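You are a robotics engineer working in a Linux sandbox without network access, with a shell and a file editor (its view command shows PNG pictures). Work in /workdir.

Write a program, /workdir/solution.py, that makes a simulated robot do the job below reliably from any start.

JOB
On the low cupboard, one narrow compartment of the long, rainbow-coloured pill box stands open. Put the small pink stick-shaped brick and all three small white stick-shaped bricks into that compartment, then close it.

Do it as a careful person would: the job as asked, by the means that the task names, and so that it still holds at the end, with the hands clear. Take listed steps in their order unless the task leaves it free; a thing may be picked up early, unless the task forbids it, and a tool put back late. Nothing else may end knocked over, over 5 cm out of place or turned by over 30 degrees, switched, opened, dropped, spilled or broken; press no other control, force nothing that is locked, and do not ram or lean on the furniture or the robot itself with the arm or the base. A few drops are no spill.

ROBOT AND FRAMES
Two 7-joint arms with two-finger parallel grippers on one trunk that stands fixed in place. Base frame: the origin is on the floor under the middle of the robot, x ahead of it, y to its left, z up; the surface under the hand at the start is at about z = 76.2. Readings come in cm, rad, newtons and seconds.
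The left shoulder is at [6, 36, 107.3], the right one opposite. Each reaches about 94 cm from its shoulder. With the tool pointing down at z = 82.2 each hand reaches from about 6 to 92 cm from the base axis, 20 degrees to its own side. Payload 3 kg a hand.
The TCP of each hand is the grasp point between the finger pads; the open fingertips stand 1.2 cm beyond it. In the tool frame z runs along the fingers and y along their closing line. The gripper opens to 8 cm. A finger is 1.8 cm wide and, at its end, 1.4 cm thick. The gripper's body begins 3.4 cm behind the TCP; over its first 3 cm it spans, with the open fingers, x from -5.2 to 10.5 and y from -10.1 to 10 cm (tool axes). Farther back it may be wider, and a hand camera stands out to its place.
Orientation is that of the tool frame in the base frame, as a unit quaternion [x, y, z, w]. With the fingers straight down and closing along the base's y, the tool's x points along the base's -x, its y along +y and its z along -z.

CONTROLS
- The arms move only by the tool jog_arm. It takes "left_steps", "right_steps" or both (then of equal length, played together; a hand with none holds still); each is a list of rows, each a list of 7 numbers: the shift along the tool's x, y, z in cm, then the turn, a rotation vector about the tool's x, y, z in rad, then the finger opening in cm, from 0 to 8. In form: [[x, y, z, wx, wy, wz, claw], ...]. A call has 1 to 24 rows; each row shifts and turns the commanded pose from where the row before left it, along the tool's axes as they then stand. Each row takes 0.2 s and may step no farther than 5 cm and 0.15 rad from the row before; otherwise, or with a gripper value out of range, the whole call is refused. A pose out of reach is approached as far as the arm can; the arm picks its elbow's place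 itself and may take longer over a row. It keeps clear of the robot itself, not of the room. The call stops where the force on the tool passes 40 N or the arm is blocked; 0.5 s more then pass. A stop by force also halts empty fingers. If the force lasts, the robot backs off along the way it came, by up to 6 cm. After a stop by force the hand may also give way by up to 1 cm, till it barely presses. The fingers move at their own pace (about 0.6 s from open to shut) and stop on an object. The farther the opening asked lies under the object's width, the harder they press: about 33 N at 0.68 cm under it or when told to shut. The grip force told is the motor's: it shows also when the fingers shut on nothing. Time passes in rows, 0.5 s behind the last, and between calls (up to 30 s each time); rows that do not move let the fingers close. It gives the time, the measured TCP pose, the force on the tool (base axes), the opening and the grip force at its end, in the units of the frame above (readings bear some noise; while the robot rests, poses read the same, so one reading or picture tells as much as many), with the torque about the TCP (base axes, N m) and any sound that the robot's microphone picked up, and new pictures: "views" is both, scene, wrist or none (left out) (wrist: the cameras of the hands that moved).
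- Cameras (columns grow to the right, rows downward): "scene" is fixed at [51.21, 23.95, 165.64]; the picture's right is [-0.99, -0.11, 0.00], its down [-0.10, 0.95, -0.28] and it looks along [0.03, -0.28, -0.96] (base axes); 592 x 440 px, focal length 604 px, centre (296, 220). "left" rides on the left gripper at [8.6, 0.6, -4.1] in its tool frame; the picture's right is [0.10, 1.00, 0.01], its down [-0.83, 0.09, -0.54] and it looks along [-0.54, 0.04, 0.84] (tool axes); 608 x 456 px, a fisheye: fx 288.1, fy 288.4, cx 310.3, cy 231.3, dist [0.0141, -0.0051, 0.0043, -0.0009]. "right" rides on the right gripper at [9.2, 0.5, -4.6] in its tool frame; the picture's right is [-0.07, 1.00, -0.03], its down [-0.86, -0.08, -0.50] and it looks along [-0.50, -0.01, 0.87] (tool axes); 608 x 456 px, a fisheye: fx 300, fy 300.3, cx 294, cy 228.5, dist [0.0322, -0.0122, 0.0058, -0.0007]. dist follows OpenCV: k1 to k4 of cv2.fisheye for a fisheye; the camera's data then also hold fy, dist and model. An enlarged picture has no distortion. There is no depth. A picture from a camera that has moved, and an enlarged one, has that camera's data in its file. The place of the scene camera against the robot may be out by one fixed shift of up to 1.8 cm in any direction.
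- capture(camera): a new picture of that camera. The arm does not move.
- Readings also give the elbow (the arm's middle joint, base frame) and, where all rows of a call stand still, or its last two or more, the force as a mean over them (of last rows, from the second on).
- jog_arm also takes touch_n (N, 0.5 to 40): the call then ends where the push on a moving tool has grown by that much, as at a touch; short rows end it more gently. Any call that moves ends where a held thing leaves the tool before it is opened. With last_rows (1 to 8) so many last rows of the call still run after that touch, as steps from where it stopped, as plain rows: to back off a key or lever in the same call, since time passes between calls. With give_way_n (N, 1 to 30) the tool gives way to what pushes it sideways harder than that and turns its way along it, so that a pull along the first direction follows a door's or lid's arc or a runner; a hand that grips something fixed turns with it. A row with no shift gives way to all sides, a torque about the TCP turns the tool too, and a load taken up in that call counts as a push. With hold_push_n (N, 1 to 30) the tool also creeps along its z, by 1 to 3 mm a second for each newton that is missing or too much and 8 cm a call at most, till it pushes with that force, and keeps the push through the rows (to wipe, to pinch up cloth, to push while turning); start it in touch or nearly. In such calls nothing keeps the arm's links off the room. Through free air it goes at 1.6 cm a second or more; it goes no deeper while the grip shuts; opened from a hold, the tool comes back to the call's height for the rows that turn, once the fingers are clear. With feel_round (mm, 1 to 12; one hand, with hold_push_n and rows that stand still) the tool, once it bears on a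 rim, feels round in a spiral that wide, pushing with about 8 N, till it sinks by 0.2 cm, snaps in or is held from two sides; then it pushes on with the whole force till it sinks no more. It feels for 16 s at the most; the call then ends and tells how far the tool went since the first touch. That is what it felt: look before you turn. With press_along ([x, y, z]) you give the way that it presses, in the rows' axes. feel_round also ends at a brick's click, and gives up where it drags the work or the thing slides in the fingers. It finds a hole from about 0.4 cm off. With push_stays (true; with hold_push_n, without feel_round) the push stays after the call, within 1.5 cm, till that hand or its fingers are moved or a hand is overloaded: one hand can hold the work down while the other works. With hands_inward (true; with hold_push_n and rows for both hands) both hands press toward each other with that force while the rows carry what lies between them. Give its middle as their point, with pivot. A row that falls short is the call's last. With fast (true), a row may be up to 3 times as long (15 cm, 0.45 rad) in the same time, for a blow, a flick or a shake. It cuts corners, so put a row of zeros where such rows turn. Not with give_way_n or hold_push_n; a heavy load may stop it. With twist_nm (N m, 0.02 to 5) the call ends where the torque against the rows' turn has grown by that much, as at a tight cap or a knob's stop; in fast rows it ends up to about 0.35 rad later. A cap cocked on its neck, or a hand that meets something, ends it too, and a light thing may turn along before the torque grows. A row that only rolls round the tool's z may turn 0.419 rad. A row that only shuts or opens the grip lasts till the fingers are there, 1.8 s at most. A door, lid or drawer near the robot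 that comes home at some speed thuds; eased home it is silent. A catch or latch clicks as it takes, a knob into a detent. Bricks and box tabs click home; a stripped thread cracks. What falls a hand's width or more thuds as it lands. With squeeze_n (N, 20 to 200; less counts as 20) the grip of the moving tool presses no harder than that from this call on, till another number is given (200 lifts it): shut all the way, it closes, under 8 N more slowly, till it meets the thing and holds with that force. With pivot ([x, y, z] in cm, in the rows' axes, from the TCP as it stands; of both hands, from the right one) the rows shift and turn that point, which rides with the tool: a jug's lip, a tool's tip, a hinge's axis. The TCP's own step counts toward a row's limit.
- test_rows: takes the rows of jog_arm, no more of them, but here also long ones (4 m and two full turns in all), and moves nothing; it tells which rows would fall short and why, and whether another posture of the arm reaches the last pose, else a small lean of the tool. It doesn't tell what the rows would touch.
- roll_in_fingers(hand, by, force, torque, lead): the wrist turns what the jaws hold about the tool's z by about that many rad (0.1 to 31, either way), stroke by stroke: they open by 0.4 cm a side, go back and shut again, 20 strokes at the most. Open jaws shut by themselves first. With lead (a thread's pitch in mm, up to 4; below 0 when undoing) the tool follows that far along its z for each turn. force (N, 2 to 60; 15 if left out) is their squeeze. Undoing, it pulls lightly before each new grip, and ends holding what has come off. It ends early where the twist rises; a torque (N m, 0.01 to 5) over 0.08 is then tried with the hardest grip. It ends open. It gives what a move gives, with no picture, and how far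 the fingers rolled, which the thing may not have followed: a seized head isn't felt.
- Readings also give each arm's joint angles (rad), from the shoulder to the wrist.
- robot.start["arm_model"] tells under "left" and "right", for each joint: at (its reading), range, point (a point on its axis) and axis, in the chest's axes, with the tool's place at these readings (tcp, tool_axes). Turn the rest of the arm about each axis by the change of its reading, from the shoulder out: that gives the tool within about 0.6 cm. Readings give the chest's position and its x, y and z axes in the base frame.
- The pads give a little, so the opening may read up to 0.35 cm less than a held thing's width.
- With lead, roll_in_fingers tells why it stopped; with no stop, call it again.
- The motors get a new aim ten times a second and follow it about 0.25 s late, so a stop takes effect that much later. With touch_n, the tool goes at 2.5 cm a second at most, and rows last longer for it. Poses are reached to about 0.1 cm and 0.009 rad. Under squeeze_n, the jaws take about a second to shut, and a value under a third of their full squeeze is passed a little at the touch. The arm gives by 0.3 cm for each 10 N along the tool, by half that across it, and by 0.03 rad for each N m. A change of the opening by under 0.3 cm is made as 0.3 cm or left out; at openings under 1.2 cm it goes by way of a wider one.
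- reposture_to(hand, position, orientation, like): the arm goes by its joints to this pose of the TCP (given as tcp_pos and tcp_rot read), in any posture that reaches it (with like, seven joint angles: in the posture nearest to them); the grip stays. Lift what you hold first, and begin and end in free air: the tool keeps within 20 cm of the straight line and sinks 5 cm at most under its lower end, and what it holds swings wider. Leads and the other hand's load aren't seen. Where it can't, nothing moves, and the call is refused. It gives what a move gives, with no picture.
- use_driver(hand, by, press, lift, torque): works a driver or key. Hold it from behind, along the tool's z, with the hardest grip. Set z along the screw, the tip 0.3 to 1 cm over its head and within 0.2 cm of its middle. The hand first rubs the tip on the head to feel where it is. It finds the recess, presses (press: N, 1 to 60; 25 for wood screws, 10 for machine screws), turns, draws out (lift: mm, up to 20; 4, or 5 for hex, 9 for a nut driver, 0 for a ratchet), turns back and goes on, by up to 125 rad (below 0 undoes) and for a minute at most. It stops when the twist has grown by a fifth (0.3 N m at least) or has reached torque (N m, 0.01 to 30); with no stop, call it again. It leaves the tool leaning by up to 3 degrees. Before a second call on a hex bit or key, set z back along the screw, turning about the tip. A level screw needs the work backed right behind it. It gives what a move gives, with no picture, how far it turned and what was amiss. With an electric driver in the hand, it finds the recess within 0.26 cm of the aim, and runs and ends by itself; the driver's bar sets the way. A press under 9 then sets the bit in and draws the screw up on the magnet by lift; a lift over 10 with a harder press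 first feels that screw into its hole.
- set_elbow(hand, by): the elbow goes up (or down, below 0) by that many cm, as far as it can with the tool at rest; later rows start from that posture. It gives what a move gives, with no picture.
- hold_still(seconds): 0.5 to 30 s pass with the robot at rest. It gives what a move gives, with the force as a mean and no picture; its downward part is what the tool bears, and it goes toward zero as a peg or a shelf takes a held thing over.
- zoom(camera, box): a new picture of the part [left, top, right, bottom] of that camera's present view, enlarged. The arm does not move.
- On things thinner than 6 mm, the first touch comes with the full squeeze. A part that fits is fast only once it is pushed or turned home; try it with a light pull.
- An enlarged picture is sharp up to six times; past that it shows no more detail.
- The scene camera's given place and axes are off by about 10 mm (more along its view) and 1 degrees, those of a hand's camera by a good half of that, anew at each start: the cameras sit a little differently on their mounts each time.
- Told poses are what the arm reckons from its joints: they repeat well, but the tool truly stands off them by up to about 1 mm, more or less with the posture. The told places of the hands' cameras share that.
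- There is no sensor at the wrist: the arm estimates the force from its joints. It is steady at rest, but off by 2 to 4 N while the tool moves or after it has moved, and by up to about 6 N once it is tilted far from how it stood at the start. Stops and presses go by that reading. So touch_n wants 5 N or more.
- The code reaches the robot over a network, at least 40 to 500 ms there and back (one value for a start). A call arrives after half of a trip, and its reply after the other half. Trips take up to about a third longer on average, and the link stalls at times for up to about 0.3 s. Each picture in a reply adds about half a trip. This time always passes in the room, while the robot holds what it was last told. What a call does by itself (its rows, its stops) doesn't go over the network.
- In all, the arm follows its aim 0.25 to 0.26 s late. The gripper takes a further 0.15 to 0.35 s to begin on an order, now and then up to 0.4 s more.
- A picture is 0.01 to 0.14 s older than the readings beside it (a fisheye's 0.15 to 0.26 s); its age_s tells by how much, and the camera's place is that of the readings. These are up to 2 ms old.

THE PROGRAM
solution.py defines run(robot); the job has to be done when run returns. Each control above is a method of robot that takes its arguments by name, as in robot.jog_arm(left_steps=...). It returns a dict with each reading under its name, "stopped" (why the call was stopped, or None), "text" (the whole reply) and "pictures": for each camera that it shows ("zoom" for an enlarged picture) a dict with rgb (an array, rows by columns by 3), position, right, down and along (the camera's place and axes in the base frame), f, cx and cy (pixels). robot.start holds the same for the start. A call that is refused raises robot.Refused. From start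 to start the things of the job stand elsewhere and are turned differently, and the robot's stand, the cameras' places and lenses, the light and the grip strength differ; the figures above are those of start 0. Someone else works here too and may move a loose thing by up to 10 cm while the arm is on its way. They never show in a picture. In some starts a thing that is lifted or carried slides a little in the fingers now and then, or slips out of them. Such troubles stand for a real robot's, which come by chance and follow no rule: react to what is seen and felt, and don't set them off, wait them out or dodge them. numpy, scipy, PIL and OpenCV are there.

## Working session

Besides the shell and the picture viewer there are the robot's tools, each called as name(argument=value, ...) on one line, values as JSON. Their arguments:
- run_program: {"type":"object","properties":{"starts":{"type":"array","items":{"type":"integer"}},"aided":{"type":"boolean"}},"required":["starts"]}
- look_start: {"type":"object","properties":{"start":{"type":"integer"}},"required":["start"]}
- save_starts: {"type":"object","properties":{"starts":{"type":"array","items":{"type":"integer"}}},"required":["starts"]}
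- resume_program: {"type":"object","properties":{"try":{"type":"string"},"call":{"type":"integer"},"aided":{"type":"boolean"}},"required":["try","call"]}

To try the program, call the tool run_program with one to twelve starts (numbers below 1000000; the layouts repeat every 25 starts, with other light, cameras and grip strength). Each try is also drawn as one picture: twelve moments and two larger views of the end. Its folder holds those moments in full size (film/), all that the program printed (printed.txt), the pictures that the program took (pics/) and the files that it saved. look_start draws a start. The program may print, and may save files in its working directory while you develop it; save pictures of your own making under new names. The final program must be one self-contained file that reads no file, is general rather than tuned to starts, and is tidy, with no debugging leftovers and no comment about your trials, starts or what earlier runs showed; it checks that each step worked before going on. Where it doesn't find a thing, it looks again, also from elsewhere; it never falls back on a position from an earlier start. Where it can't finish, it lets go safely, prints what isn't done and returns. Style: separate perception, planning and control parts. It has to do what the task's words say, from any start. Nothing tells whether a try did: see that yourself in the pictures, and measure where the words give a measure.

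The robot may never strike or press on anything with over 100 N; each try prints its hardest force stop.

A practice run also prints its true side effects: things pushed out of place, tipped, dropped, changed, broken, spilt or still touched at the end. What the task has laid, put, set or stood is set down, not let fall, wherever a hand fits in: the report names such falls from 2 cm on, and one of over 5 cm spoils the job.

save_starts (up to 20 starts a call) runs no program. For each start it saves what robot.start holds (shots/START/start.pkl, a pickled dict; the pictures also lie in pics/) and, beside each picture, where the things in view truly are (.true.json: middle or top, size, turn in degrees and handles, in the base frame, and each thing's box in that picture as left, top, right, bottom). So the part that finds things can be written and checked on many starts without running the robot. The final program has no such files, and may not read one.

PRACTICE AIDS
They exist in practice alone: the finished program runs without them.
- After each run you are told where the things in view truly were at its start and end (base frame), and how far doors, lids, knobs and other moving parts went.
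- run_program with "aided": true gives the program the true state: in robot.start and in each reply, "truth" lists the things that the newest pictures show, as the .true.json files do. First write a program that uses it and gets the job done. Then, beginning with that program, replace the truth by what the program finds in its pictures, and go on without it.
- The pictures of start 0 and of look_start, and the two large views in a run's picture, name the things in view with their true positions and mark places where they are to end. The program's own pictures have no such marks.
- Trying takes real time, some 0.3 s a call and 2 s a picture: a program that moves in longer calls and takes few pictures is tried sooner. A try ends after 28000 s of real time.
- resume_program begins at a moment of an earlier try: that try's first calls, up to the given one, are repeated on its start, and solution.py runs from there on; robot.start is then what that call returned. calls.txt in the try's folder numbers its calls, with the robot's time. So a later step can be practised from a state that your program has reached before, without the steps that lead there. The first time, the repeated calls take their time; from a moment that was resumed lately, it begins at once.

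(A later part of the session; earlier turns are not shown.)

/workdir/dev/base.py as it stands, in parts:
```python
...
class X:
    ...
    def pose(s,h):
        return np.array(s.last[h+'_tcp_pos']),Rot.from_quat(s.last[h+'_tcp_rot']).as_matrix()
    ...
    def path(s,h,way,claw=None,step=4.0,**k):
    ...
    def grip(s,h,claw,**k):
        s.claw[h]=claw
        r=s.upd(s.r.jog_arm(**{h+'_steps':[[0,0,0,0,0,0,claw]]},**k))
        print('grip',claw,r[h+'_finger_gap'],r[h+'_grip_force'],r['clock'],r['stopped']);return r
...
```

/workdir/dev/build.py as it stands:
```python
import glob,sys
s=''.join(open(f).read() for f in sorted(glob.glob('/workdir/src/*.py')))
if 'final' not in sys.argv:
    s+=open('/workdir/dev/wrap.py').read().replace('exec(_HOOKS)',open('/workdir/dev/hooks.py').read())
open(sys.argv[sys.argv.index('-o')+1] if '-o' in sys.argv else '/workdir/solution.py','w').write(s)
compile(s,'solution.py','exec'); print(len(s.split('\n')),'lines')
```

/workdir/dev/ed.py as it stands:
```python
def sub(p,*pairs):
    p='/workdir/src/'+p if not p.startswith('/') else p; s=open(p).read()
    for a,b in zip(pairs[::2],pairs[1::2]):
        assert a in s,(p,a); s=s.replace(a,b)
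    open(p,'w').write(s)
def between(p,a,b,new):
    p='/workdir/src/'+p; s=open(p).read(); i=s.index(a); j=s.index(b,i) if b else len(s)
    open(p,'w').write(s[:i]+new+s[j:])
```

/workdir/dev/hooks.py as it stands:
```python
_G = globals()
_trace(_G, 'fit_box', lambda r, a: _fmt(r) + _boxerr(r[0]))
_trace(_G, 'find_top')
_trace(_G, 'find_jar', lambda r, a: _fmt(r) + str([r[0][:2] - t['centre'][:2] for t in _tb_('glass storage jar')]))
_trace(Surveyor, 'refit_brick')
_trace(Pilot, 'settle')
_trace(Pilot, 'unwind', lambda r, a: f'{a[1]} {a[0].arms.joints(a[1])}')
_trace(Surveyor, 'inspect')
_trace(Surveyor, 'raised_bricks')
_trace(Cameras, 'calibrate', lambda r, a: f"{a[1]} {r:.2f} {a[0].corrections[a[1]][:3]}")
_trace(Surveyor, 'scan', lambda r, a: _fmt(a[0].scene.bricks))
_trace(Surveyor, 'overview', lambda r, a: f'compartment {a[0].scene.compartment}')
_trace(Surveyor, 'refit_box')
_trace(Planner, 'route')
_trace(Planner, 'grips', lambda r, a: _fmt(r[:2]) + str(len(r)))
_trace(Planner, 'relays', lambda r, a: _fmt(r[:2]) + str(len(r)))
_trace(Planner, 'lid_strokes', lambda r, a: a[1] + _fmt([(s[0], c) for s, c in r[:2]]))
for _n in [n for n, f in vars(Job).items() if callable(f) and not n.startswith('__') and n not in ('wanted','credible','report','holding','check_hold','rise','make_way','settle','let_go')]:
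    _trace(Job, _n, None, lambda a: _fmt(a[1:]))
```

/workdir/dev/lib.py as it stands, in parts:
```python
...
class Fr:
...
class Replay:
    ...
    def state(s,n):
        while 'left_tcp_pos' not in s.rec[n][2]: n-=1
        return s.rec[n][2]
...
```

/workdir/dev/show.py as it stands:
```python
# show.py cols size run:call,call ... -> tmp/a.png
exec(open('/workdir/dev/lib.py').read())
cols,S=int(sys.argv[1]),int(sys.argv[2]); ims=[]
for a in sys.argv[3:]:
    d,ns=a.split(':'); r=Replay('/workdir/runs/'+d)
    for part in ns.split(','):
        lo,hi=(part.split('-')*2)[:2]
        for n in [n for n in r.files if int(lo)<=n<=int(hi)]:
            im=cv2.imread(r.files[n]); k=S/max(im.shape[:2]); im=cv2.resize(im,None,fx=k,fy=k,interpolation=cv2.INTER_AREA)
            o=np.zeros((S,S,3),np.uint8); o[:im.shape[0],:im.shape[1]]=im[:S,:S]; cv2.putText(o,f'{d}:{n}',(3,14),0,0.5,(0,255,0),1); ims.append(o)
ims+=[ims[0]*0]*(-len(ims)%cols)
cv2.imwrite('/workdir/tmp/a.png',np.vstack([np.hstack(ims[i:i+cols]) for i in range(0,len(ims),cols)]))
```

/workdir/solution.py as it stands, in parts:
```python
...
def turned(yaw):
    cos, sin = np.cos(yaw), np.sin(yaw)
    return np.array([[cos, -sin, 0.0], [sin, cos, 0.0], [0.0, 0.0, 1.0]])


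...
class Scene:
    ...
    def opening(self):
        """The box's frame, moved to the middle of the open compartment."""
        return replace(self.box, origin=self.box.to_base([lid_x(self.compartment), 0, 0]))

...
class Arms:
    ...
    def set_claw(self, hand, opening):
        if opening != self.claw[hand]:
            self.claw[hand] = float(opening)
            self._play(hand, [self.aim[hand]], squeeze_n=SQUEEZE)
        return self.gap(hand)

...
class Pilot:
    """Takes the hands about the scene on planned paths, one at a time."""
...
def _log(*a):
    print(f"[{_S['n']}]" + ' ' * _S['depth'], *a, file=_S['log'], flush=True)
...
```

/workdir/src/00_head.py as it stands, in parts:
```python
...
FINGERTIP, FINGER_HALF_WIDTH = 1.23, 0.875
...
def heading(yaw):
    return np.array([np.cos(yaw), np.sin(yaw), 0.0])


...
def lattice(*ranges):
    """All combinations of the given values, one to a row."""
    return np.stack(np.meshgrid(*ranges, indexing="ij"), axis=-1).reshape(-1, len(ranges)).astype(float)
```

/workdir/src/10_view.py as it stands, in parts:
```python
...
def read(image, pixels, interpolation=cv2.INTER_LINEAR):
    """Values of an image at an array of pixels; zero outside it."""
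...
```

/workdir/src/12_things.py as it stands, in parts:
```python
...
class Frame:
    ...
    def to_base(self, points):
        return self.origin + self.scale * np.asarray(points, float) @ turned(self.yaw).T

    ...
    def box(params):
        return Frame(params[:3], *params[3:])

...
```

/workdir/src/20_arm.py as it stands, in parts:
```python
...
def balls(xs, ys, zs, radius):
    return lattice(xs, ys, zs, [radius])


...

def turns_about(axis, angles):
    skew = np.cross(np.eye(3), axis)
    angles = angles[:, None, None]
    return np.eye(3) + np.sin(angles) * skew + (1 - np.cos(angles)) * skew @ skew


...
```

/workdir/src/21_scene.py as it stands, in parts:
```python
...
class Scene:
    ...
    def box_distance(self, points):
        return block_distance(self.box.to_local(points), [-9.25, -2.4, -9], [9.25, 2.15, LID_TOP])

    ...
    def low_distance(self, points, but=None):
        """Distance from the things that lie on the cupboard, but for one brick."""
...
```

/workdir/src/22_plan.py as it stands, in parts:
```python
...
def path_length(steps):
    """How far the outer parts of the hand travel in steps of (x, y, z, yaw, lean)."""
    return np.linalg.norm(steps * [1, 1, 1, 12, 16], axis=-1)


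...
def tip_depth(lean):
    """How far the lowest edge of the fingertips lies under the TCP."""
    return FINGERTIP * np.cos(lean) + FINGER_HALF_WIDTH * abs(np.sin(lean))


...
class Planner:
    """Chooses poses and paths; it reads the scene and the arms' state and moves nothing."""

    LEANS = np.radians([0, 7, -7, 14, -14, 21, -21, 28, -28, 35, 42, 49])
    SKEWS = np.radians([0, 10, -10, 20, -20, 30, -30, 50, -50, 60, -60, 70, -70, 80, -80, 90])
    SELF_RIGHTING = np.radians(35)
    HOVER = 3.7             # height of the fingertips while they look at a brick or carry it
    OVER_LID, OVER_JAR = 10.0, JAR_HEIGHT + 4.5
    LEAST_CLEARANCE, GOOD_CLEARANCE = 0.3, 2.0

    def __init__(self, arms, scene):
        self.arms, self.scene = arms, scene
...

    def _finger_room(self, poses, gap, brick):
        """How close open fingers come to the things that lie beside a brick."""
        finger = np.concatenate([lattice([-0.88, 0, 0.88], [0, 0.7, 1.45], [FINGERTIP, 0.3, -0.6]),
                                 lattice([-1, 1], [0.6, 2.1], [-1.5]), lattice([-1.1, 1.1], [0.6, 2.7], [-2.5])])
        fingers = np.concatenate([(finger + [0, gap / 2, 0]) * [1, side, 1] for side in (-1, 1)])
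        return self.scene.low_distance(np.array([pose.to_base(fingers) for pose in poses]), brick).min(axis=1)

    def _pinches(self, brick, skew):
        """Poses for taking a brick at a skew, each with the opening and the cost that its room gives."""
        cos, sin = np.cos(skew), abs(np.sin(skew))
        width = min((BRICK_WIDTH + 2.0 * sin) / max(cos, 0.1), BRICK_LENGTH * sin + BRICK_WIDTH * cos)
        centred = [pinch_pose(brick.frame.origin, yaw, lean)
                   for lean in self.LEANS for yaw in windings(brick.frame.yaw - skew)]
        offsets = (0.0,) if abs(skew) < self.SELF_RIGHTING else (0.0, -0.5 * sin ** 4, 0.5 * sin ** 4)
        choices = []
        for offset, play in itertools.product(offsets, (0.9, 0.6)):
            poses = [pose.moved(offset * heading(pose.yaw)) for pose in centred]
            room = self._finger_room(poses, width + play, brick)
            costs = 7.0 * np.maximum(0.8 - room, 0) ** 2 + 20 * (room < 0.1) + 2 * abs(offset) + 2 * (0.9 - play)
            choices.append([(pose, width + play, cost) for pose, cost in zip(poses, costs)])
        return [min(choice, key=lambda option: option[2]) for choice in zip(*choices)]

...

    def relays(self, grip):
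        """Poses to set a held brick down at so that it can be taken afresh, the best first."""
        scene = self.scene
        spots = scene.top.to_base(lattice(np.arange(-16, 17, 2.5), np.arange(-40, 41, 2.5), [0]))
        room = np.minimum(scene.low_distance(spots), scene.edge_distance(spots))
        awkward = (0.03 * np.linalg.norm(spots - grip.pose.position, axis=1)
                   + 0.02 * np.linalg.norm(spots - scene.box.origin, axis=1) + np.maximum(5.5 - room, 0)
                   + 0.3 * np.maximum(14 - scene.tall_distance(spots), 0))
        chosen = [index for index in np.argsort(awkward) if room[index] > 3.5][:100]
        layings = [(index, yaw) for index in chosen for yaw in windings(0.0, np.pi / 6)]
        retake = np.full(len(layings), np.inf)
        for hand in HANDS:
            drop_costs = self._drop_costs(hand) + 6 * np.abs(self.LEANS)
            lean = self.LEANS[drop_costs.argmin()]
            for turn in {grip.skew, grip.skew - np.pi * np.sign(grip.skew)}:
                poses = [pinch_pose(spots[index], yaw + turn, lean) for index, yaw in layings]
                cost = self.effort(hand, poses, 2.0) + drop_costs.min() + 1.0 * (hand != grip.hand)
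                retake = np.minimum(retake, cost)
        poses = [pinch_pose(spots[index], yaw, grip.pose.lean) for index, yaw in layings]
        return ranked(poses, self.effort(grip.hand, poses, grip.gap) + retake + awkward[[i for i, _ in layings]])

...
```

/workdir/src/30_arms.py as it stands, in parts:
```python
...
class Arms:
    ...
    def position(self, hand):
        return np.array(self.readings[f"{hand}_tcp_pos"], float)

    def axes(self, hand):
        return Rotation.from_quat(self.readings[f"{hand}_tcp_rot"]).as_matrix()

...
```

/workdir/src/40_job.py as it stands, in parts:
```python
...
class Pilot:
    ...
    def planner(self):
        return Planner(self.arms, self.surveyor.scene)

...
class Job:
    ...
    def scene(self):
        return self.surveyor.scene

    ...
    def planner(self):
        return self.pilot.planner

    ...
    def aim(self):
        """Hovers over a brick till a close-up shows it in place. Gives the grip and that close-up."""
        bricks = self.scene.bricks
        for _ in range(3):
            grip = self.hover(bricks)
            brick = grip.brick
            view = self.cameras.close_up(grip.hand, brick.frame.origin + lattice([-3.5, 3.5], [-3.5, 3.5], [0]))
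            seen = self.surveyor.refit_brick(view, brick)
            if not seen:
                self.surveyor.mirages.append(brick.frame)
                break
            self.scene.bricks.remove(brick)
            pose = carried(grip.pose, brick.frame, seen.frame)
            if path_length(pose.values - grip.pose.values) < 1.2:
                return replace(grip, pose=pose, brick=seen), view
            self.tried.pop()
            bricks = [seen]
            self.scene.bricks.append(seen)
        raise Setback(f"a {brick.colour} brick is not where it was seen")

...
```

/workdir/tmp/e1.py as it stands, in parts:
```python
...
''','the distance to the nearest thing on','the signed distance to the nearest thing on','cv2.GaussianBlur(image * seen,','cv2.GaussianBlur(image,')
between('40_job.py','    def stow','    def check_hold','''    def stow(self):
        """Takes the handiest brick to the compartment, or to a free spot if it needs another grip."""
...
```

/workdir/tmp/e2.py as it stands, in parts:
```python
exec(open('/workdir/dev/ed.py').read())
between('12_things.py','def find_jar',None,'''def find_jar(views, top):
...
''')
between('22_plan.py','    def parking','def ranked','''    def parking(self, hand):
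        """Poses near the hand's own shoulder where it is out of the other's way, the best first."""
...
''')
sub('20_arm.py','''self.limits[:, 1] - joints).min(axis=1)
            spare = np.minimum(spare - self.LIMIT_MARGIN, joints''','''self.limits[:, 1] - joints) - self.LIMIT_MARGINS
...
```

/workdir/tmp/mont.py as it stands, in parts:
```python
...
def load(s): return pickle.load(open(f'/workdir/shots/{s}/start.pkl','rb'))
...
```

```bash
cd /workdir && python - <<'E'
exec(open('dev/ed.py').read())
sub('20_arm.py','''def turns_about(axis, angles):''','''def finger_corners(gap):
    """Points on the outline of both fingers, for where they come too close to things for balls."""
    finger = np.concatenate([lattice([-0.88, 0, 0.88], [0, 0.7, 1.45], [FINGERTIP, 0.3, -0.6]),
                             lattice([-1, 1], [0.6, 2.1], [-1.5]), lattice([-1.1, 1.1], [0.6, 2.7], [-2.5])])
    return np.concatenate([(finger + [0, gap / 2, 0]) * [1, side, 1] for side in (-1, 1)])


def turns_about(axis, angles):''')
between('22_plan.py','''    def _finger_room(self''','''    def _pinches(''','')
sub('22_plan.py','''            room = self._finger_room(poses, width + play, brick)
''','''            corners = finger_corners(width + play)
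            room = self.scene.low_distance(np.array([pose.to_base(corners) for pose in poses]), brick).min(axis=1)
''','''    def relays(self, grip):''','''    def still_fits(self, grip, pose):
        """Whether a grip that is corrected to a pose stays near its plan, and as clear of the box."""
        planned, room = (self.scene.box_distance(at.to_base(finger_corners(grip.gap))).min()
                         for at in (grip.pose, pose))
        return path_length(pose.values - grip.pose.values) < 1.2 and room > min(planned - 0.15, 0.4)

    def relays(self, grip):''')
sub('40_job.py','''            if path_length(pose.values - grip.pose.values) < 1.2:''','''            if self.planner.still_fits(grip, pose):''',
'''        bricks = self.scene.bricks
        for _ in range(3):''','''        bricks = self.scene.bricks
        for _ in range(4):''')
E
grep -n -B12 "! take a finger" runs/012_start0/log.txt runs/011_start8/log.txt | cut -c1-250 | sed 's/runs.0.._start..log.txt//'
```

```text
-125-[77]   > stow []
-126-[77]    > take []
-127-[77]     > aim []
-128-[77]      > hover [[pink([ 66.54 -11.58  76.21] 82 q1.00 err[ 0.14 -0.08] -0), white([75.73  3.08 76.21] 162 q1.00 err[ 0.23 -0.02] -1)]]
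-129-[77]       grips [G(right P([ 66.52 -11.65  77.62] 252 14) gap2.0 skew=10 direct=True), G(right P([ 66.53 -11.65  77.62] 262 14) gap1.6 skew=0 direct=True)]90 (0.9s)
-130-[77]       route [P([56.15  8.72 86.21] 200 0), P([61.33  3.04 86.21] 226 7), P([ 66.52 -11.65  86.21] 252 14), P([ 66.52 -11.65  81.32] 252 14)] (0.1s)
-131-[78]         jog r 1 [56.14, 8.72, 81.11] F [-0.2, -2.1, 0.2] gap 1.97 t 117.0  
-132-[79]         jog r 15 [66.52, -11.66, 81.22] F [-0.7, -0.5, 0.9] gap 1.97 t 120.5  
-133-[80]      refit_brick pink([ 66.56 -11.3   76.21] 82 q0.99 err[0.16 0.2 ] 0) (0.0s)
-134-[81]        jog r 5 [66.61, -11.38, 78.5] F [0.3, -1.7, 0.4] gap 1.97 t 122.5  
-135-[82]        jog r 24 [66.62, -11.35, 78.05] F [-0.7, -1.3, 0.6] gap 1.97 t 125.8 stopped in row 13 (right hand): the force on the tool changed by as much as was asked; the commanded pose now lies on the row's line, as far 
-136-[82]     settle 0.43 (0.0s)
:137:[82]     ! take a finger came down on something beside a pink brick
--
-115-[71]   > stow []
-116-[71]    > take []
-117-[71]     > aim []
-118-[71]      > hover [[white([72.78 -9.88 76.37] 13 q0.99 err[0.48 0.12] -0)]]
-119-[71]       grips [G(left P([72.87 -9.86 77.83] 193 -21) gap1.3 skew=0 direct=True), G(left P([72.88 -9.88 77.83] 183 -21) gap1.7 skew=10 direct=True)]39 (0.9s)
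-120-[71]       route [P([72.87 -9.86 81.53] 193 -21)] (1.5s)
-121-[72]         jog l 1 [48.3, -14.82, 81.21] F [0.1, -1.9, -1.4] gap 1.25 t 110.6  
-122-[73]         jog l 20 [72.8, -9.93, 81.47] F [0.5, -0.3, -0.1] gap 1.25 t 115.4  
-123-[74]      refit_brick white([ 72.38 -10.07  76.37] 13 q0.86 err[ 0.08 -0.07] -0) (0.0s)
-124-[75]        jog l 5 [72.44, -10.08, 78.68] F [0.1, -0.8, 0.2] gap 1.25 t 117.8  
-125-[76]        jog l 22 [72.47, -10.13, 78.33] F [0.2, 0.0, 1.5] gap 1.25 t 120.4 stopped in row 10 (left hand): the force on the tool changed by as much as was asked; the commanded pose now lies on the row's line, as far alo
-126-[76]     settle 0.50 (0.0s)
:127:[76]     ! take a finger came down on something beside a white brick
--
-149-[92]      > hover [[white([ 72.48 -10.04  76.37] 13 q0.99 err[ 0.18 -0.04] -0)]]
-150-[92]       grips [G(left P([ 72.58 -10.02  77.83] 193 -21) gap1.3 skew=0 direct=True), G(right P([ 72.58 -10.02  77.83] 193 -21) gap1.3 skew=0 direct=True)]39 (0.8s)
-151-[92]       route [P([ 54.64 -21.24 112.26] 183 0), P([ 31.07 -65.87 112.26] 130 0), P([ 31.07 -65.87 109.37] 130 0)] (0.0s)
-152-[93]         jog r 21 [31.34, -66.14, 109.4] F [-0.7, -0.8, -0.3] gap 7.99 t 146.9  
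-153-[93]       unwind right [-0.44 -0.53 -0.39  2.5  -0.21  1.15  0.17] (0.0s)
-154-[93]       route [P([ 72.58 -10.02  81.53] 193 -21)] (0.9s)
-155-[94]         jog l 1 [52.59, 22.52, 112.38] F [0.4, -0.6, -0.1] gap 1.32 t 150.5  
-156-[95]         jog l 18 [72.43, -10.1, 81.34] F [-0.4, -1.3, 1.0] gap 1.32 t 154.9  
-157-[96]      refit_brick white([ 72.36 -10.09  76.37] 13 q0.86 err[ 0.06 -0.09] -0) (0.0s)
-158-[97]        jog l 5 [72.44, -10.06, 78.77] F [1.0, -0.5, 1.1] gap 1.32 t 157.1  
-159-[98]        jog l 22 [72.52, -10.12, 78.29] F [1.2, -1.2, 1.0] gap 1.32 t 160.2 stopped in row 12 (left hand): the force on the tool changed by as much as was asked; the commanded pose now lies on the row's line, as far al
-160-[98]     settle 0.46 (0.0s)
:161:[98]     ! take a finger came down on something beside a white brick
```

```bash
cd /workdir && python dev/show.py 3 500 012_start0:80 011_start8:74,96; cat > dev/t13.py <<'E'
exec(open('/workdir/dev/lib.py').read())
for d,n in (('012_start0',82),('011_start8',76),('011_start8',98)):
    r=Replay('/workdir/runs/'+d); st=r.state(n); h='left' if 'left_steps' in r.rec[n][1] else 'right'; P=Fr(st,h)
    k=n
    while not r.rec[k][2].get('truth'): k-=1
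    for t in r.rec[k][2]['truth']:
        c=np.array(t.get('centre',t.get('top')))
        if np.linalg.norm(c-P.position)<10: print(d,n,t['name'],(c-P.position)@P.axes,t.get('size'),'dir',heading(np.radians(t['yaw']))@P.axes,st[h+'_finger_gap'])
E
python dev/t13.py
```

```text
012_start0 82 four-stud brick [-0.19  0.16  1.65] [2.8, 0.7, 0.6] dir [ 0.96 -0.17  0.24] 1.97
012_start0 82 square brick [-3.18 -3.55  0.5 ] [1.4, 1.4, 0.6] dir [-0.93  0.3  -0.23] 1.97
012_start0 82 three-stud brick [-4.09 -6.19  0.27] [2.1, 0.7, 0.6] dir [-0.94  0.24 -0.23] 1.97
012_start0 82 sorting tray [-6.65 -4.9  -0.78] [13.0, 9.0, 2.2] dir [-0.89  0.4  -0.22] 1.97
012_start0 82 four-stud brick [-8.43 -1.41 -0.8 ] [2.8, 0.7, 0.6] dir [-0.91  0.34 -0.23] 1.97
012_start0 82 six-stud brick [-5.04 -8.29  0.03] [4.2, 0.7, 0.6] dir [-0.84  0.49 -0.21] 1.97
011_start8 76 four-stud brick [0.75 0.17 1.57] [2.8, 0.7, 0.6] dir [-0.93 -0.    0.36] 1.25
011_start8 76 four-stud brick [ 2.2  -5.39  0.61] [2.8, 0.7, 0.6] dir [-0.05  1.    0.01] 1.25
011_start8 76 six-stud brick [ 4.67 -4.88 -0.34] [4.2, 0.7, 0.6] dir [-0.12  0.99  0.04] 1.25
011_start8 76 four-stud brick [ 6.9  -4.53 -1.19] [2.8, 0.7, 0.6] dir [-0.23  0.97  0.08] 1.25
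011_start8 76 sorting tray [ 5.01 -7.95 -0.88] [13.0, 9.0, 2.2] dir [-0.16  0.98  0.06] 1.25
011_start8 98 four-stud brick [0.78 0.17 1.51] [2.8, 0.7, 0.6] dir [-0.93  0.    0.36] 1.32
011_start8 98 four-stud brick [ 2.14 -5.52  0.58] [2.8, 0.7, 0.6] dir [-0.05  1.    0.02] 1.32
011_start8 98 six-stud brick [ 4.62 -5.02 -0.37] [4.2, 0.7, 0.6] dir [-0.11  0.99  0.04] 1.32
011_start8 98 four-stud brick [ 6.82 -4.58 -1.21] [2.8, 0.7, 0.6] dir [-0.22  0.97  0.08] 1.32
011_start8 98 sorting tray [ 5.01 -7.96 -0.94] [13.0, 9.0, 2.2] dir [-0.18  0.98  0.06] 1.32
```

View /workdir/tmp/a.png

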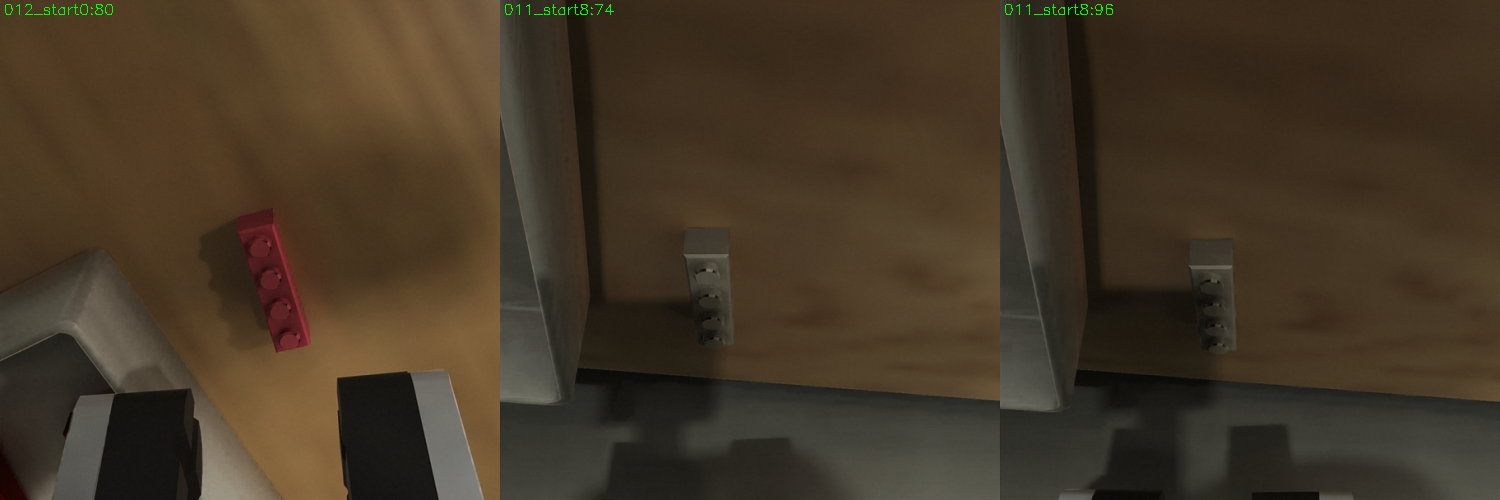

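```bash
cd /workdir && cat > dev/t14.py <<'E'
exec(open('/workdir/dev/lib.py').read())
from collections import defaultdict
R=defaultdict(list)
for d in sorted(glob.glob('/workdir/runs/0*_start*')):
    if not os.path.exists(d+'/rec.pkl'): continue
    rec=pickle.load(open(d+'/rec.pkl','rb')); T=[t for t in rec[0][2].get('truth',[]) if t['name']=='parts box']
    if not T: continue
    top=T[0]['top'][2]-0.16
    for n,(name,k,r) in enumerate(rec):
        if name=='jog_arm' and k.get('touch_n')==6.0 and r['stopped']:
            h='left' if 'left_steps' in k else 'right'; P=Fr(r,h); lean=np.arcsin(P.axes[2,0]); z=P.position[2]-tip_depth(lean)-top
            if z<1.5 and r[h+'_finger_gap']>1: R[int(round(np.degrees(lean)/7)*7)].append(round(z,2))
for k in sorted(R): print(k,len(R[k]),np.percentile(R[k],[0,10,50,90,100]))
E
python dev/t14.py
```

```text
-21 4 [0.01 0.01 0.26 0.52 0.53]
-14 6 [-0.04 -0.04  0.    0.09  0.17]
-7 2 [0.01 0.01 0.01 0.01 0.01]
0 80 [-0.08 -0.05  0.01  0.07  1.27]
7 2 [0.05 0.05 0.06 0.06 0.06]
14 5 [-0.02 -0.01  0.01  0.32  0.51]
21 3 [-0.01  0.04  0.26  0.37  0.4 ]
28 3 [-0.03 -0.02  0.04  0.11  0.13]
35 1 [-0.01 -0.01 -0.01 -0.01 -0.01]
```

```bash
cd /workdir && python - <<'E'
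exec(open('dev/ed.py').read())
sub('22_plan.py','21, -21, 28, -28, 35','21, -21, 28, 35')
E
cat > dev/droptest.py <<'E'

_go = Pilot.go
_D = {'k': 0}
def _dropping_go(self, hand, goals, carrying=False):
    index = _go(self, hand, goals, carrying)
    scene = self.surveyor.scene
    if carrying and np.linalg.norm((self.arms.position(hand) - scene.opening.origin)[:2]) < 4:
        _D['k'] += 1
        shift = {1: [1.0, -3.5, 0], 3: [0, 0, 0.01], 5: [4.2, 1.5, 0]}.get(_D['k'])
        if shift:
            _log('TEST DROP', shift)
            self.arms.shift(hand, turned(scene.box.yaw) @ shift)
            self.arms.set_claw(hand, 1.5); self.arms.set_claw(hand, 0.0)
    return index
Pilot.go = _dropping_go
E
python dev/build.py && cat dev/droptest.py >> solution.py
```

```text
1874 lines
```

run_program(starts=[2,11,13], aided=true)

```text
start 2: the program ran to its end; ended at 431 s after 219 calls; force stops 0; side effects: none; picture: runs/013_start2/film.png
truly, at the start (base frame, cm): four-stud brick middle [64.2, 11.3, 76.3], turned 172.0 degrees; parts box top [48.9, 2.2, 76.1], turned 85.0 degrees; four-stud brick middle [49.0, 19.3, 76.3], turned -146.0 degrees; four-stud brick middle [66.4, -23.0, 76.3], turned -162.0 degrees; four-stud brick middle [55.7, 4.9, 76.3], turned 84.0 degrees; flip middle [45.5, 2.5, 80.1], turned to 125.0 degrees (shut 0.0, open 125.0); lid middle [59.7, -34.8, 92.7], turned -106.0 degrees; kitchen scale tare button middle [51.5, 27.6, 77.9], slid to -0.0 (shut 0.0, open 0.2); glass storage jar middle [59.7, -34.8, 84.2], turned -106.0 degrees; kitchen scale middle [61.3, 30.3, 76.9], turned -107.0 degrees; flip middle [49.7, 10.0, 78.4], turned to -0.0 degrees (shut 0.0, open 125.0); flip middle [49.5, 7.4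, 78.4], turned to -0.0 degrees (shut 0.0, open 125.0); flip middle [48.3, -5.6, 78.4], turned to -0.0 degrees (shut 0.0, open 125.0); flip middle [49.2, 4.8, 78.4], turned to -0.0 degrees (shut 0.0, open 125.0); flip middle [48.5, -3.0, 78.4], turned to -0.0 degrees (shut 0.0, open 125.0); flip middle [48.8, -0.4, 78.4], turned to -0.0 degrees (shut 0.0, open 125.0)
truly, at the end (base frame, cm): four-stud brick middle [50.2, 2.7, 77.8], turned -20.0 degrees; parts box top [48.9, 2.2, 76.1], turned 85.0 degrees; four-stud brick middle [48.7, 1.5, 76.7], turned -11.0 degrees; four-stud brick middle [50.0, 5.7, 78.8], turned 175.0 degrees; four-stud brick middle [49.0, 2.8, 77.6], turned -163.0 degrees; flip middle [45.5, 2.5, 80.1], turned to 125.0 degrees (shut 0.0, open 125.0); lid middle [59.7, -34.8, 92.7], turned -106.0 degrees
truly, parts that move: flip turns from 0 (shut) to 125 (open) degrees: 125 at the start, 125 to 125 on the way, 125 at the end; kitchen scale tare button slides from 0 (shut) to 2 (open) mm: -0 at the start, -0 to -0 on the way, -0 at the end; flip turns from 0 (shut) to 125 (open) degrees: -0 at the start, -0 to -0 on the way, -0 at the end; flip turns from 0 (shut) to 125 (open) degrees: -0 at the start, -0 to -0 on the way, -0 at the end; flip turns from 0 (shut) to 125 (open) degrees: -0 at the start, -0 to -0 on the way, -0 at the end; flip turns from 0 (shut) to 125 (open) degrees: -0 at the start, -0 to -0 on the way, -0 at the end; flip turns from 0 (shut) to 125 (open) degrees: -0 at the start, -0 to -0 on the way, -0 at the end; flip turns from 0 (shut) to 125 (open) degrees: -0 at the start, -0 to -0 on the way, -0 at the end
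Looking again: a brick has slipped out of the fingers
Looking again: a white brick is not where it was seen
Looking again: a brick has slipped out of the fingers
Looking again: a white brick is not where it was seen
Looking again: a brick has slipped out of the fingers
A white brick that slipped over the compartment is nowhere outside it.
Not done: a pink brick is not in the compartment; the lid is not shut.

start 11: the program ran to its end; ended at 461 s after 295 calls; force stops 0; side effects: none; picture: runs/013_start11/film.png
truly, at the start (base frame, cm): four-stud brick middle [67.0, -24.1, 76.9], turned -163.0 degrees; parts box top [71.6, -5.6, 76.8], turned -25.0 degrees; four-stud brick middle [60.6, 2.4, 76.9], turned -156.0 degrees; four-stud brick middle [81.8, -19.7, 76.9], turned -56.0 degrees; four-stud brick middle [61.1, -8.5, 76.9], turned 129.0 degrees; flip middle [73.0, -2.5, 80.7], turned to 125.0 degrees (shut 0.0, open 125.0); wide brick middle [63.8, 20.8, 77.3], turned 142.0 degrees; square brick middle [61.4, 23.8, 77.3], turned 119.0 degrees; three-stud brick middle [65.8, 22.4, 77.3], turned 115.0 degrees; square brick middle [63.3, 25.0, 77.3], turned 117.0 degrees; sorting tray middle [63.4, 25.2, 77.7], turned 129.0 degrees; wide brick middle [58.9, 26.7, 77.3], turned 121.0 degrees; wide brick middle [67.6, 23.9, 77.3], turned 135.0 degrees; square brick middle [65.3, 26.8, 77.3], turned 115.0 degrees; wide brick middle [61.1, 28.2, 77.3], turned 132.0 degrees; four-stud brick middle [63.0, 29.8, 77.3], turned 128.0 degrees
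truly, at the end (base frame, cm): four-stud brick middle [71.2, -5.7, 77.3], turned -102.0 degrees; parts box top [71.6, -5.7, 76.8], turned -25.0 degrees; four-stud brick middle [72.0, -5.7, 77.3], turned 79.0 degrees; four-stud brick middle [70.9, -5.7, 77.9], turned 59.0 degrees; four-stud brick middle [74.4, -8.2, 79.5], turned 65.0 degrees; flip middle [71.6, -5.8, 79.0], turned to -0.0 degrees (shut 0.0, open 125.0); main light switch rocker middle [52.0, 52.0, 124.9], turned to 7.0 degrees (shut -7.0, open 7.0)
truly, parts that move: flip turns from 0 (shut) to 125 (open) degrees: 125 at the start, -0 to 125 on the way, -0 at the end; flip turns from 0 (shut) to 125 (open) degrees: 125 at the start, 125 to 125 on the way, 125 at the end; flip turns from 0 (shut) to 125 (open) degrees: -0 at the start, -0 to -0 on the way, -0 at the end; flip turns from 0 (shut) to 125 (open) degrees: -0 at the start, -0 to -0 on the way, -0 at the end; kitchen scale tare button slides from 0 (shut) to 2 (open) mm: -0 at the start, -0 to -0 on the way, -0 at the end; flip turns from 0 (shut) to 125 (open) degrees: -0 at the start, -0 to -0 on the way, -0 at the end; flip turns from 0 (shut) to 125 (open) degrees: -0 at the start, -0 to -0 on the way, -0 at the end; flip turns from 0 (shut) to 125 (open) degrees: -0 at the start, -0 to -0 on the way, -0 at the end
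Looking again: the fingers missed a pink brick
Looking again: a brick has slipped out of the fingers
Looking again: a brick has slipped out of the fingers
Looking again: a brick has slipped out of the fingers
Looking again: the pill box is never seen twice in the same place
A white brick that slipped over the compartment is nowhere outside it.
The four bricks are in the compartment and its lid is shut.

start 13: the program ran to its end; ended at 505 s after 248 calls; force stops 0; side effects: none; picture: runs/013_start13/film.png
truly, at the start (base frame, cm): four-stud brick middle [38.2, -23.5, 77.2], turned -172.0 degrees; parts box top [48.3, -49.8, 77.1], turned -92.0 degrees; four-stud brick middle [43.0, -29.5, 77.2], turned 97.0 degrees; four-stud brick middle [61.7, -48.3, 77.2], turned -25.0 degrees; four-stud brick middle [42.1, -35.5, 77.2], turned 91.0 degrees; flip middle [51.7, -49.9, 81.0], turned to 125.0 degrees (shut 0.0, open 125.0); lid middle [49.7, -71.7, 93.7], turned -41.0 degrees; flip middle [48.1, -52.4, 79.4], turned to -0.0 degrees (shut 0.0, open 125.0); flip middle [48.3, -47.2, 79.4], turned to -0.0 degrees (shut 0.0, open 125.0); flip middle [48.0, -55.0, 79.4], turned to -0.0 degrees (shut 0.0, open 125.0); flip middle [48.3, -44.6, 79.4], turned to -0.0 degrees (shut 0.0, open 125.0); flip middle [47.9, -57.6, 79.4], turned to -0.0 degrees (shut 0.0, open 125.0); flip middle [48.4, -42.0, 79.4], turned to -0.0 degrees (shut 0.0, open 125.0); pill box middle [48.3, -49.8, 78.0], turned -92.0 degrees; square brick middle [61.8, -9.9, 77.6], turned 81.0 degrees; wide brick middle [62.0, -13.8, 77.6], turned 105.0 degrees
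truly, at the end (base frame, cm): four-stud brick middle [48.0, -50.0, 78.0], turned 172.0 degrees; parts box top [48.3, -49.8, 77.1], turned -92.0 degrees; four-stud brick middle [48.0, -48.9, 78.2], turned -2.0 degrees; four-stud brick middle [48.1, -49.2, 77.6], turned -11.0 degrees; four-stud brick middle [47.9, -50.7, 77.6], turned 178.0 degrees; flip middle [48.2, -49.8, 79.4], turned to -0.0 degrees (shut 0.0, open 125.0); lid middle [49.7, -71.7, 93.7], turned -41.0 degrees
truly, parts that move: flip turns from 0 (shut) to 125 (open) degrees: 125 at the start, -0 to 125 on the way, -0 at the end; flip turns from 0 (shut) to 125 (open) degrees: -0 at the start, -0 to -0 on the way, -0 at the end; flip turns from 0 (shut) to 125 (open) degrees: -0 at the start, -0 to -0 on the way, -0 at the end; flip turns from 0 (shut) to 125 (open) degrees: -0 at the start, -0 to -0 on the way, -0 at the end; flip turns from 0 (shut) to 125 (open) degrees: -0 at the start, -0 to -0 on the way, -0 at the end; flip turns from 0 (shut) to 125 (open) degrees: -0 at the start, -0 to -0 on the way, -0 at the end; flip turns from 0 (shut) to 125 (open) degrees: -0 at the start, -0 to -0 on the way, -0 at the end; kitchen scale tare button slides from 0 (shut) to 2 (open) mm: -0 at the start, -0 to -0 on the way, -0 at the end
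Looking again: a brick has slipped out of the fingers
Looking again: a brick has slipped out of the fingers
Looking again: a brick has slipped out of the fingers
The four bricks are in the compartment and its lid is shut.
```

View /workdir/runs/013_start11/film.png

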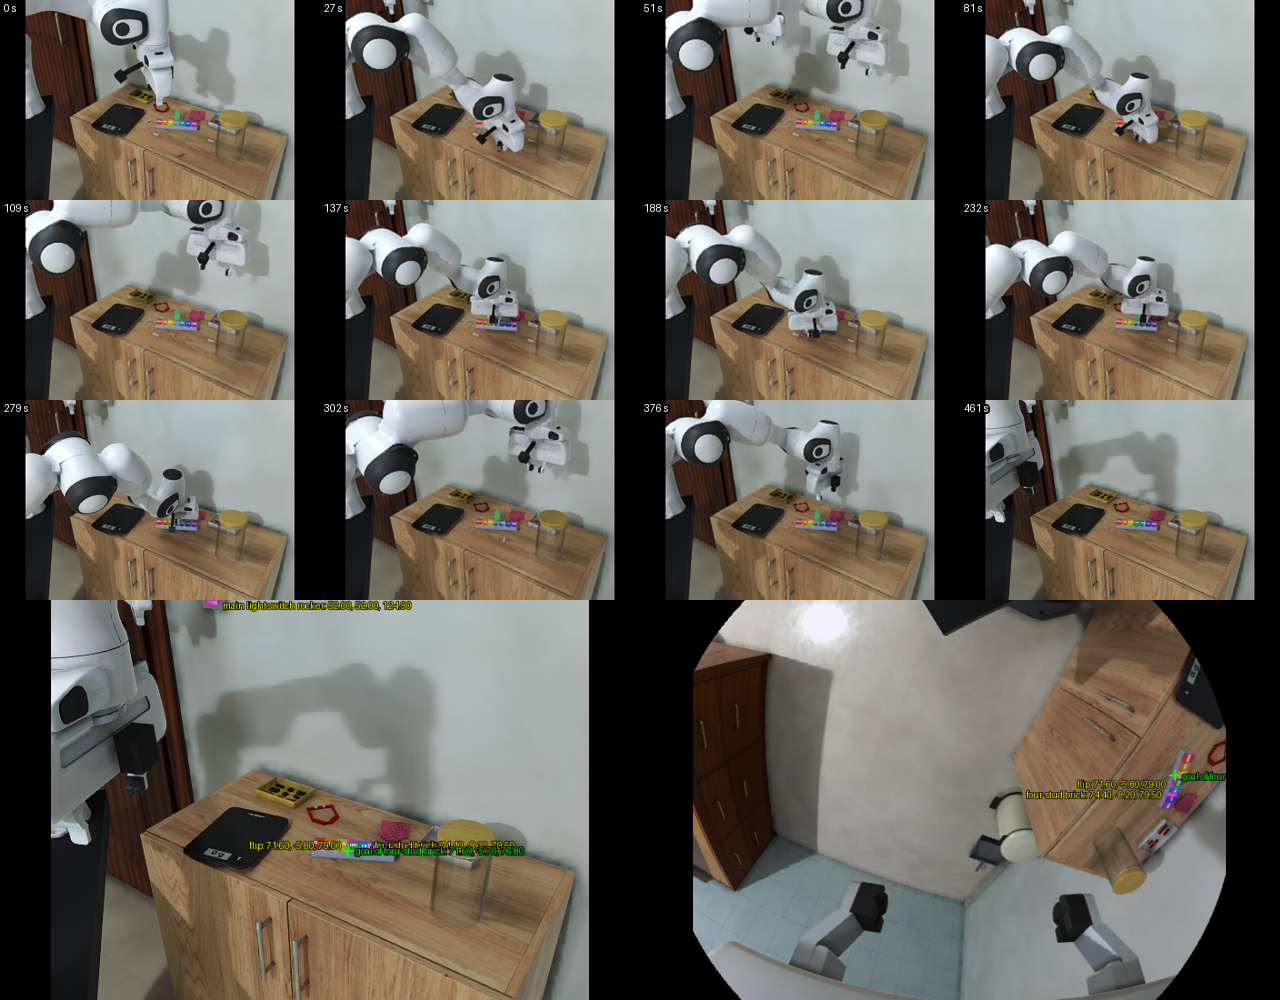

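```bash
cd /workdir && grep -v "jog\|route\|> \(aim\|take\|stow\|hover\|work\|back_off\|survey\)\|unwind\|! \(take\|stow\|work\)\|find_top\|find_jar" runs/013_start11/log.txt | cut -c1-190 | head -120
```

```text
[0] > carry_out []
[0]   > get_bearings []
[2]    calibrate left 0.98 [-0.38 -0.37 -0.23] (0.1s)
[4]    calibrate right 1.00 [-0.32 -0.53 -0.26] (0.1s)
[5]     fit_box [F([71.7  -5.67 76.58] 335.2 s1.000), 0.77]err[ 0.1  -0.07 -0.06] 0.2 (0.2s)
[5]    overview compartment 3 (0.9s)
[14]     fit_box [F([71.48 -5.55 76.85] 335.3 s1.000), 0.88]err[-0.12  0.05  0.21] 0.3 (0.1s)
[14]    overview compartment 3 (0.8s)
[22]    scan [white([ 81.92 -19.71  76.85] 124 q1.00 err[ 0.12 -0.01] -0), pink([ 67.14 -23.97  76.85] 17 q1.00 err[0.14 0.13] -0), white([61.15 -8.51 76.85] 128 q1.00 err[ 0.05 -0.01] -1), 
[22]       grips [G(right P([ 67.14 -23.97  78.08] 197 0) gap1.6 skew=0 direct=True), G(right P([61.15 -8.51 78.08] 128 0) gap1.6 skew=0 direct=True)]681 (1.4s)
[26]      refit_brick pink([ 67.14 -23.87  76.85] 16 q0.99 err[-0.96 -4.47] 1) (0.0s)
[29]     settle -0.19 (0.0s)
[29]     refit_brick pink([ 67.29 -23.8   76.66] 16 q0.92 err[-1.91 -9.3 ] 1) (0.0s)
[38]     fit_box [F([71.5  -5.55 76.84] 335.3 s1.000), 0.94]err[-0.1   0.05  0.2 ] 0.3 (0.1s)
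[38]    overview compartment 3 (0.8s)
[46]    scan [white([ 81.94 -19.68  76.84] 123 q1.00 err[0.14 0.02] -1), pink([ 69.37 -14.43  76.84] 15 q1.00 err[0.17 0.07] -0), white([60.61  2.37 76.84] 24 q1.00 err[ 0.01 -0.03] 0), whit
[46]       grips [G(right P([ 69.37 -14.43  78.07] 195 0) gap1.6 skew=0 direct=True), G(right P([61.17 -8.52 78.07] 308 0) gap1.6 skew=0 direct=True)]717 (1.4s)
[50]      refit_brick pink([ 69.32 -14.41  76.84] 15 q0.99 err[0.12 0.09] -0) (0.0s)
[53]     settle -0.16 (0.0s)
[53]     refit_brick pink([ 69.44 -14.36  76.68] 15 q0.92 err[0.24 0.14] -0) (0.1s)
[56]    > put_in []
[57]     TEST DROP [1.0, -3.5, 0]
[60]     ! put_in a brick has slipped out of the fingers
[66]     fit_box [F([71.6  -5.6  76.68] 335.3 s1.003), 0.94]err[-0.   -0.    0.04] 0.3 (0.1s)
[66]    overview compartment 3 (0.8s)
[74]    scan [white([ 81.95 -19.63  76.68] 123 q1.00 err[0.15 0.07] -1), pink([ 69.57 -10.8   76.68] 65 q1.00 err[0.17 0.2 ] -0), white([61.21 -8.58 76.68] 128 q1.00 err[ 0.11 -0.08] -1), wh
[74]       grips [G(right P([ 69.57 -10.8   77.91] 245 0) gap1.6 skew=0 direct=True), G(right P([61.21 -8.58 77.91] 308 0) gap1.6 skew=0 direct=True)]698 (1.4s)
[78]      refit_brick pink([ 69.53 -10.71  76.68] 65 q0.81 err[0.13 0.29] -0) (0.1s)
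[80]     settle -0.00 (0.0s)
[83]    > put_in []
[85]      fit_box [F([71.67 -5.85 76.68] 334.5 s1.001), 0.89]err[ 0.07 -0.25  0.04] -0.5 (0.1s)
[85]     refit_box . (0.1s)
[87]     settle 0.01 (0.0s)
[91]       grips [G(right P([60.65  2.36 77.91] 205 0) gap1.6 skew=0 direct=True), G(right P([61.21 -8.58 77.91] 308 0) gap1.6 skew=0 direct=True)]76 (0.2s)
[94]      refit_brick white([60.69  2.56 76.68] 24 q0.99 err[0.09 0.16] 0) (0.1s)
[96]     settle 0.01 (0.0s)
[99]    > put_in []
[100]     TEST DROP [0, 0, 0.01]
[103]     ! put_in a brick has slipped out of the fingers
[109]     fit_box [F([71.6  -5.6  76.69] 335.3 s1.002), 0.94]err[-0.    0.    0.05] 0.3 (0.1s)
[109]    overview compartment 3 (0.8s)
[117]    scan [white([ 81.99 -19.65  76.69] 123 q1.00 err[0.19 0.05] -1), white([ 67.91 -12.04  76.69] 78 q1.00 err[0.21 0.16] -1), white([61.21 -8.59 76.69] 129 q1.00 err[ 0.11 -0.09] -0)] 
[117]       grips [G(right P([ 67.91 -12.04  77.92] 258 0) gap1.6 skew=0 direct=True), G(right P([61.21 -8.59 77.92] 129 0) gap1.6 skew=0 direct=True)]453 (1.1s)
[121]      refit_brick white([ 67.73 -12.29  76.69] 78 q0.99 err[ 0.03 -0.09] -1) (0.0s)
[123]     settle -0.00 (0.0s)
[126]    > put_in []
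[128]      fit_box [F([71.5  -5.79 76.69] 334.3 s0.992), 0.84]err[-0.1  -0.19  0.05] -0.7 (0.1s)
[128]     refit_box . (0.2s)
[130]     settle 0.01 (0.0s)
[134]       grips [G(right P([61.21 -8.59 77.92] 309 0) gap1.6 skew=0 direct=True), G(right P([61.21 -8.59 77.92] 129 0) gap1.6 skew=0 direct=True)]43 (0.2s)
[137]      refit_brick white([61.02 -8.24 76.69] 129 q0.74 err[-0.08  0.26] -0) (0.1s)
[139]     settle 0.01 (0.0s)
[142]    > put_in []
[143]     TEST DROP [4.2, 1.5, 0]
[146]     ! put_in a brick has slipped out of the fingers
[152]     fit_box [F([71.57 -5.56 76.7 ] 335.3 s1.001), 0.88]err[-0.03  0.04  0.06] 0.3 (0.2s)
[152]    overview compartment 3 (0.8s)
[160]    scan [white([ 81.96 -19.67  76.7 ] 123 q1.00 err[0.16 0.03] -1)] (1.7s)
[160]       grips [G(right P([ 82.04 -19.73  78.16] 143 -21) gap2.4 skew=-20 direct=True), G(right P([ 82.05 -19.71  78.16] 153 -21) gap2.9 skew=-30 direct=True)]18 (0.4s)
[166]      refit_brick white([ 82.36 -20.16  76.7 ] 124 q0.71 err[ 0.56 -0.46] 0) (0.1s)
[168]     settle -0.02 (0.0s)
[171]    > put_in []
[174]      fit_box [F([71.57 -5.76 76.68] 334.9 s1.014), 0.49]err[-0.03 -0.16  0.04] -0.1 (0.1s)
[178]      fit_box [F([71.68 -5.58 76.68] 335.3 s0.984), 0.70]err[0.08 0.02 0.04] 0.3 (0.1s)
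[178]     refit_box None (0.6s)
[180]      fit_box [F([71.54 -5.83 76.68] 334.7 s1.008), 0.48]err[-0.06 -0.23  0.04] -0.3 (0.1s)
[184]      fit_box [F([71.69 -5.59 76.68] 335.3 s0.985), 0.68]err[0.09 0.01 0.04] 0.3 (0.1s)
[184]     refit_box None (0.6s)
[186]      fit_box [F([71.56 -5.81 76.68] 334.9 s1.009), 0.50]err[-0.04 -0.21  0.04] -0.1 (0.1s)
[190]      fit_box [F([71.69 -5.59 76.68] 335.3 s0.985), 0.69]err[0.09 0.01 0.04] 0.3 (0.1s)
[190]     refit_box None (0.6s)
[192]      fit_box [F([71.55 -5.82 76.68] 334.8 s1.008), 0.48]err[-0.05 -0.22  0.04] -0.2 (0.1s)
[196]      fit_box [F([71.69 -5.59 76.68] 335.3 s0.985), 0.68]err[0.09 0.01 0.04] 0.3 (0.1s)
[196]     refit_box None (0.6s)
[196]     ! put_in the pill box is never seen twice in the same place
[196]    > set_down []
[196]     relays [P([ 71.86 -15.12  78.14] 240 -21), P([ 69.89 -16.66  78.14] 240 -21)]510 (1.1s)
[199]     settle 0.14 (0.0s)
[210]     fit_box [F([71.6  -5.56 76.68] 335.2 s1.002), 0.88]err[-0.    0.04  0.04] 0.2 (0.1s)
[210]    overview compartment 3 (0.9s)
[218]    scan [white([ 71.42 -15.87  76.68] 62 q1.00 err[0.12 0.13] 0)] (1.6s)
[218]       grips [G(right P([ 71.42 -15.87  77.91] 242 0) gap1.6 skew=0 direct=True), G(right P([ 71.42 -15.87  77.91] 232 0) gap2.0 skew=10 direct=True)]112 (0.4s)
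[223]      refit_brick white([ 71.38 -15.83  76.68] 62 q0.94 err[0.08 0.17] 0) (0.0s)
[225]     settle 0.00 (0.0s)
[228]    > put_in []
[230]      fit_box [F([71.56 -5.68 76.68] 334.6 s0.997), 0.79]err[-0.04 -0.08  0.04] -0.4 (0.1s)
[230]     refit_box . (0.1s)
[232]     settle 0.00 (0.0s)
[243]     fit_box [F([71.58 -5.54 76.68] 335.2 s1.003), 0.87]err[-0.02  0.06  0.04] 0.2 (0.1s)
[243]    overview compartment 3 (0.8s)
[251]    scan [] (1.6s)
[251]    > search []
[255]      raised_bricks [] (0.5s)
[255]     inspect [] (0.6s)
[257]      raised_bricks [] (0.6s)
[257]     inspect [] (0.7s)
[259]      raised_bricks [] (0.8s)
[259]     inspect [] (1.0s)
[261]      raised_bricks [] (0.7s)
[261]     inspect [] (0.9s)
[263]      raised_bricks [] (0.2s)
[263]     inspect [] (0.3s)
[265]      raised_bricks [] (0.2s)
[265]     inspect [] (0.3s)
[267]      raised_bricks [] (0.4s)
[267]     inspect [] (0.6s)
[269]      raised_bricks [] (0.3s)
[269]     inspect [] (0.5s)
[271]      raised_bricks [] (1.0s)
[271]     inspect [] (1.3s)
[274]      raised_bricks [] (0.3s)
[274]     inspect [] (0.5s)
[280]      raised_bricks [] (0.3s)
[280]     inspect [] (0.4s)
[280]   > shut_lid []
[280]    lid_strokes left[[P([74.4   0.58 86.34] 65 0), 1.86], [P([74.4   0.58 86.34] 245 0), 2.23]] (0.1s)
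[280]    lid_strokes right[[P([74.4   0.58 86.34] 245 0), 2.04], [P([74.21  0.17 86.42] 245 -7), 2.32]] (0.1s)
[284]     fit_box [F([71.54 -5.69 76.68] 335.4 s0.989), 0.73]err[-0.06 -0.09  0.04] 0.4 (0.1s)
[284]    refit_box . (0.1s)
[284]    raised_bricks [] (0.7s)
```

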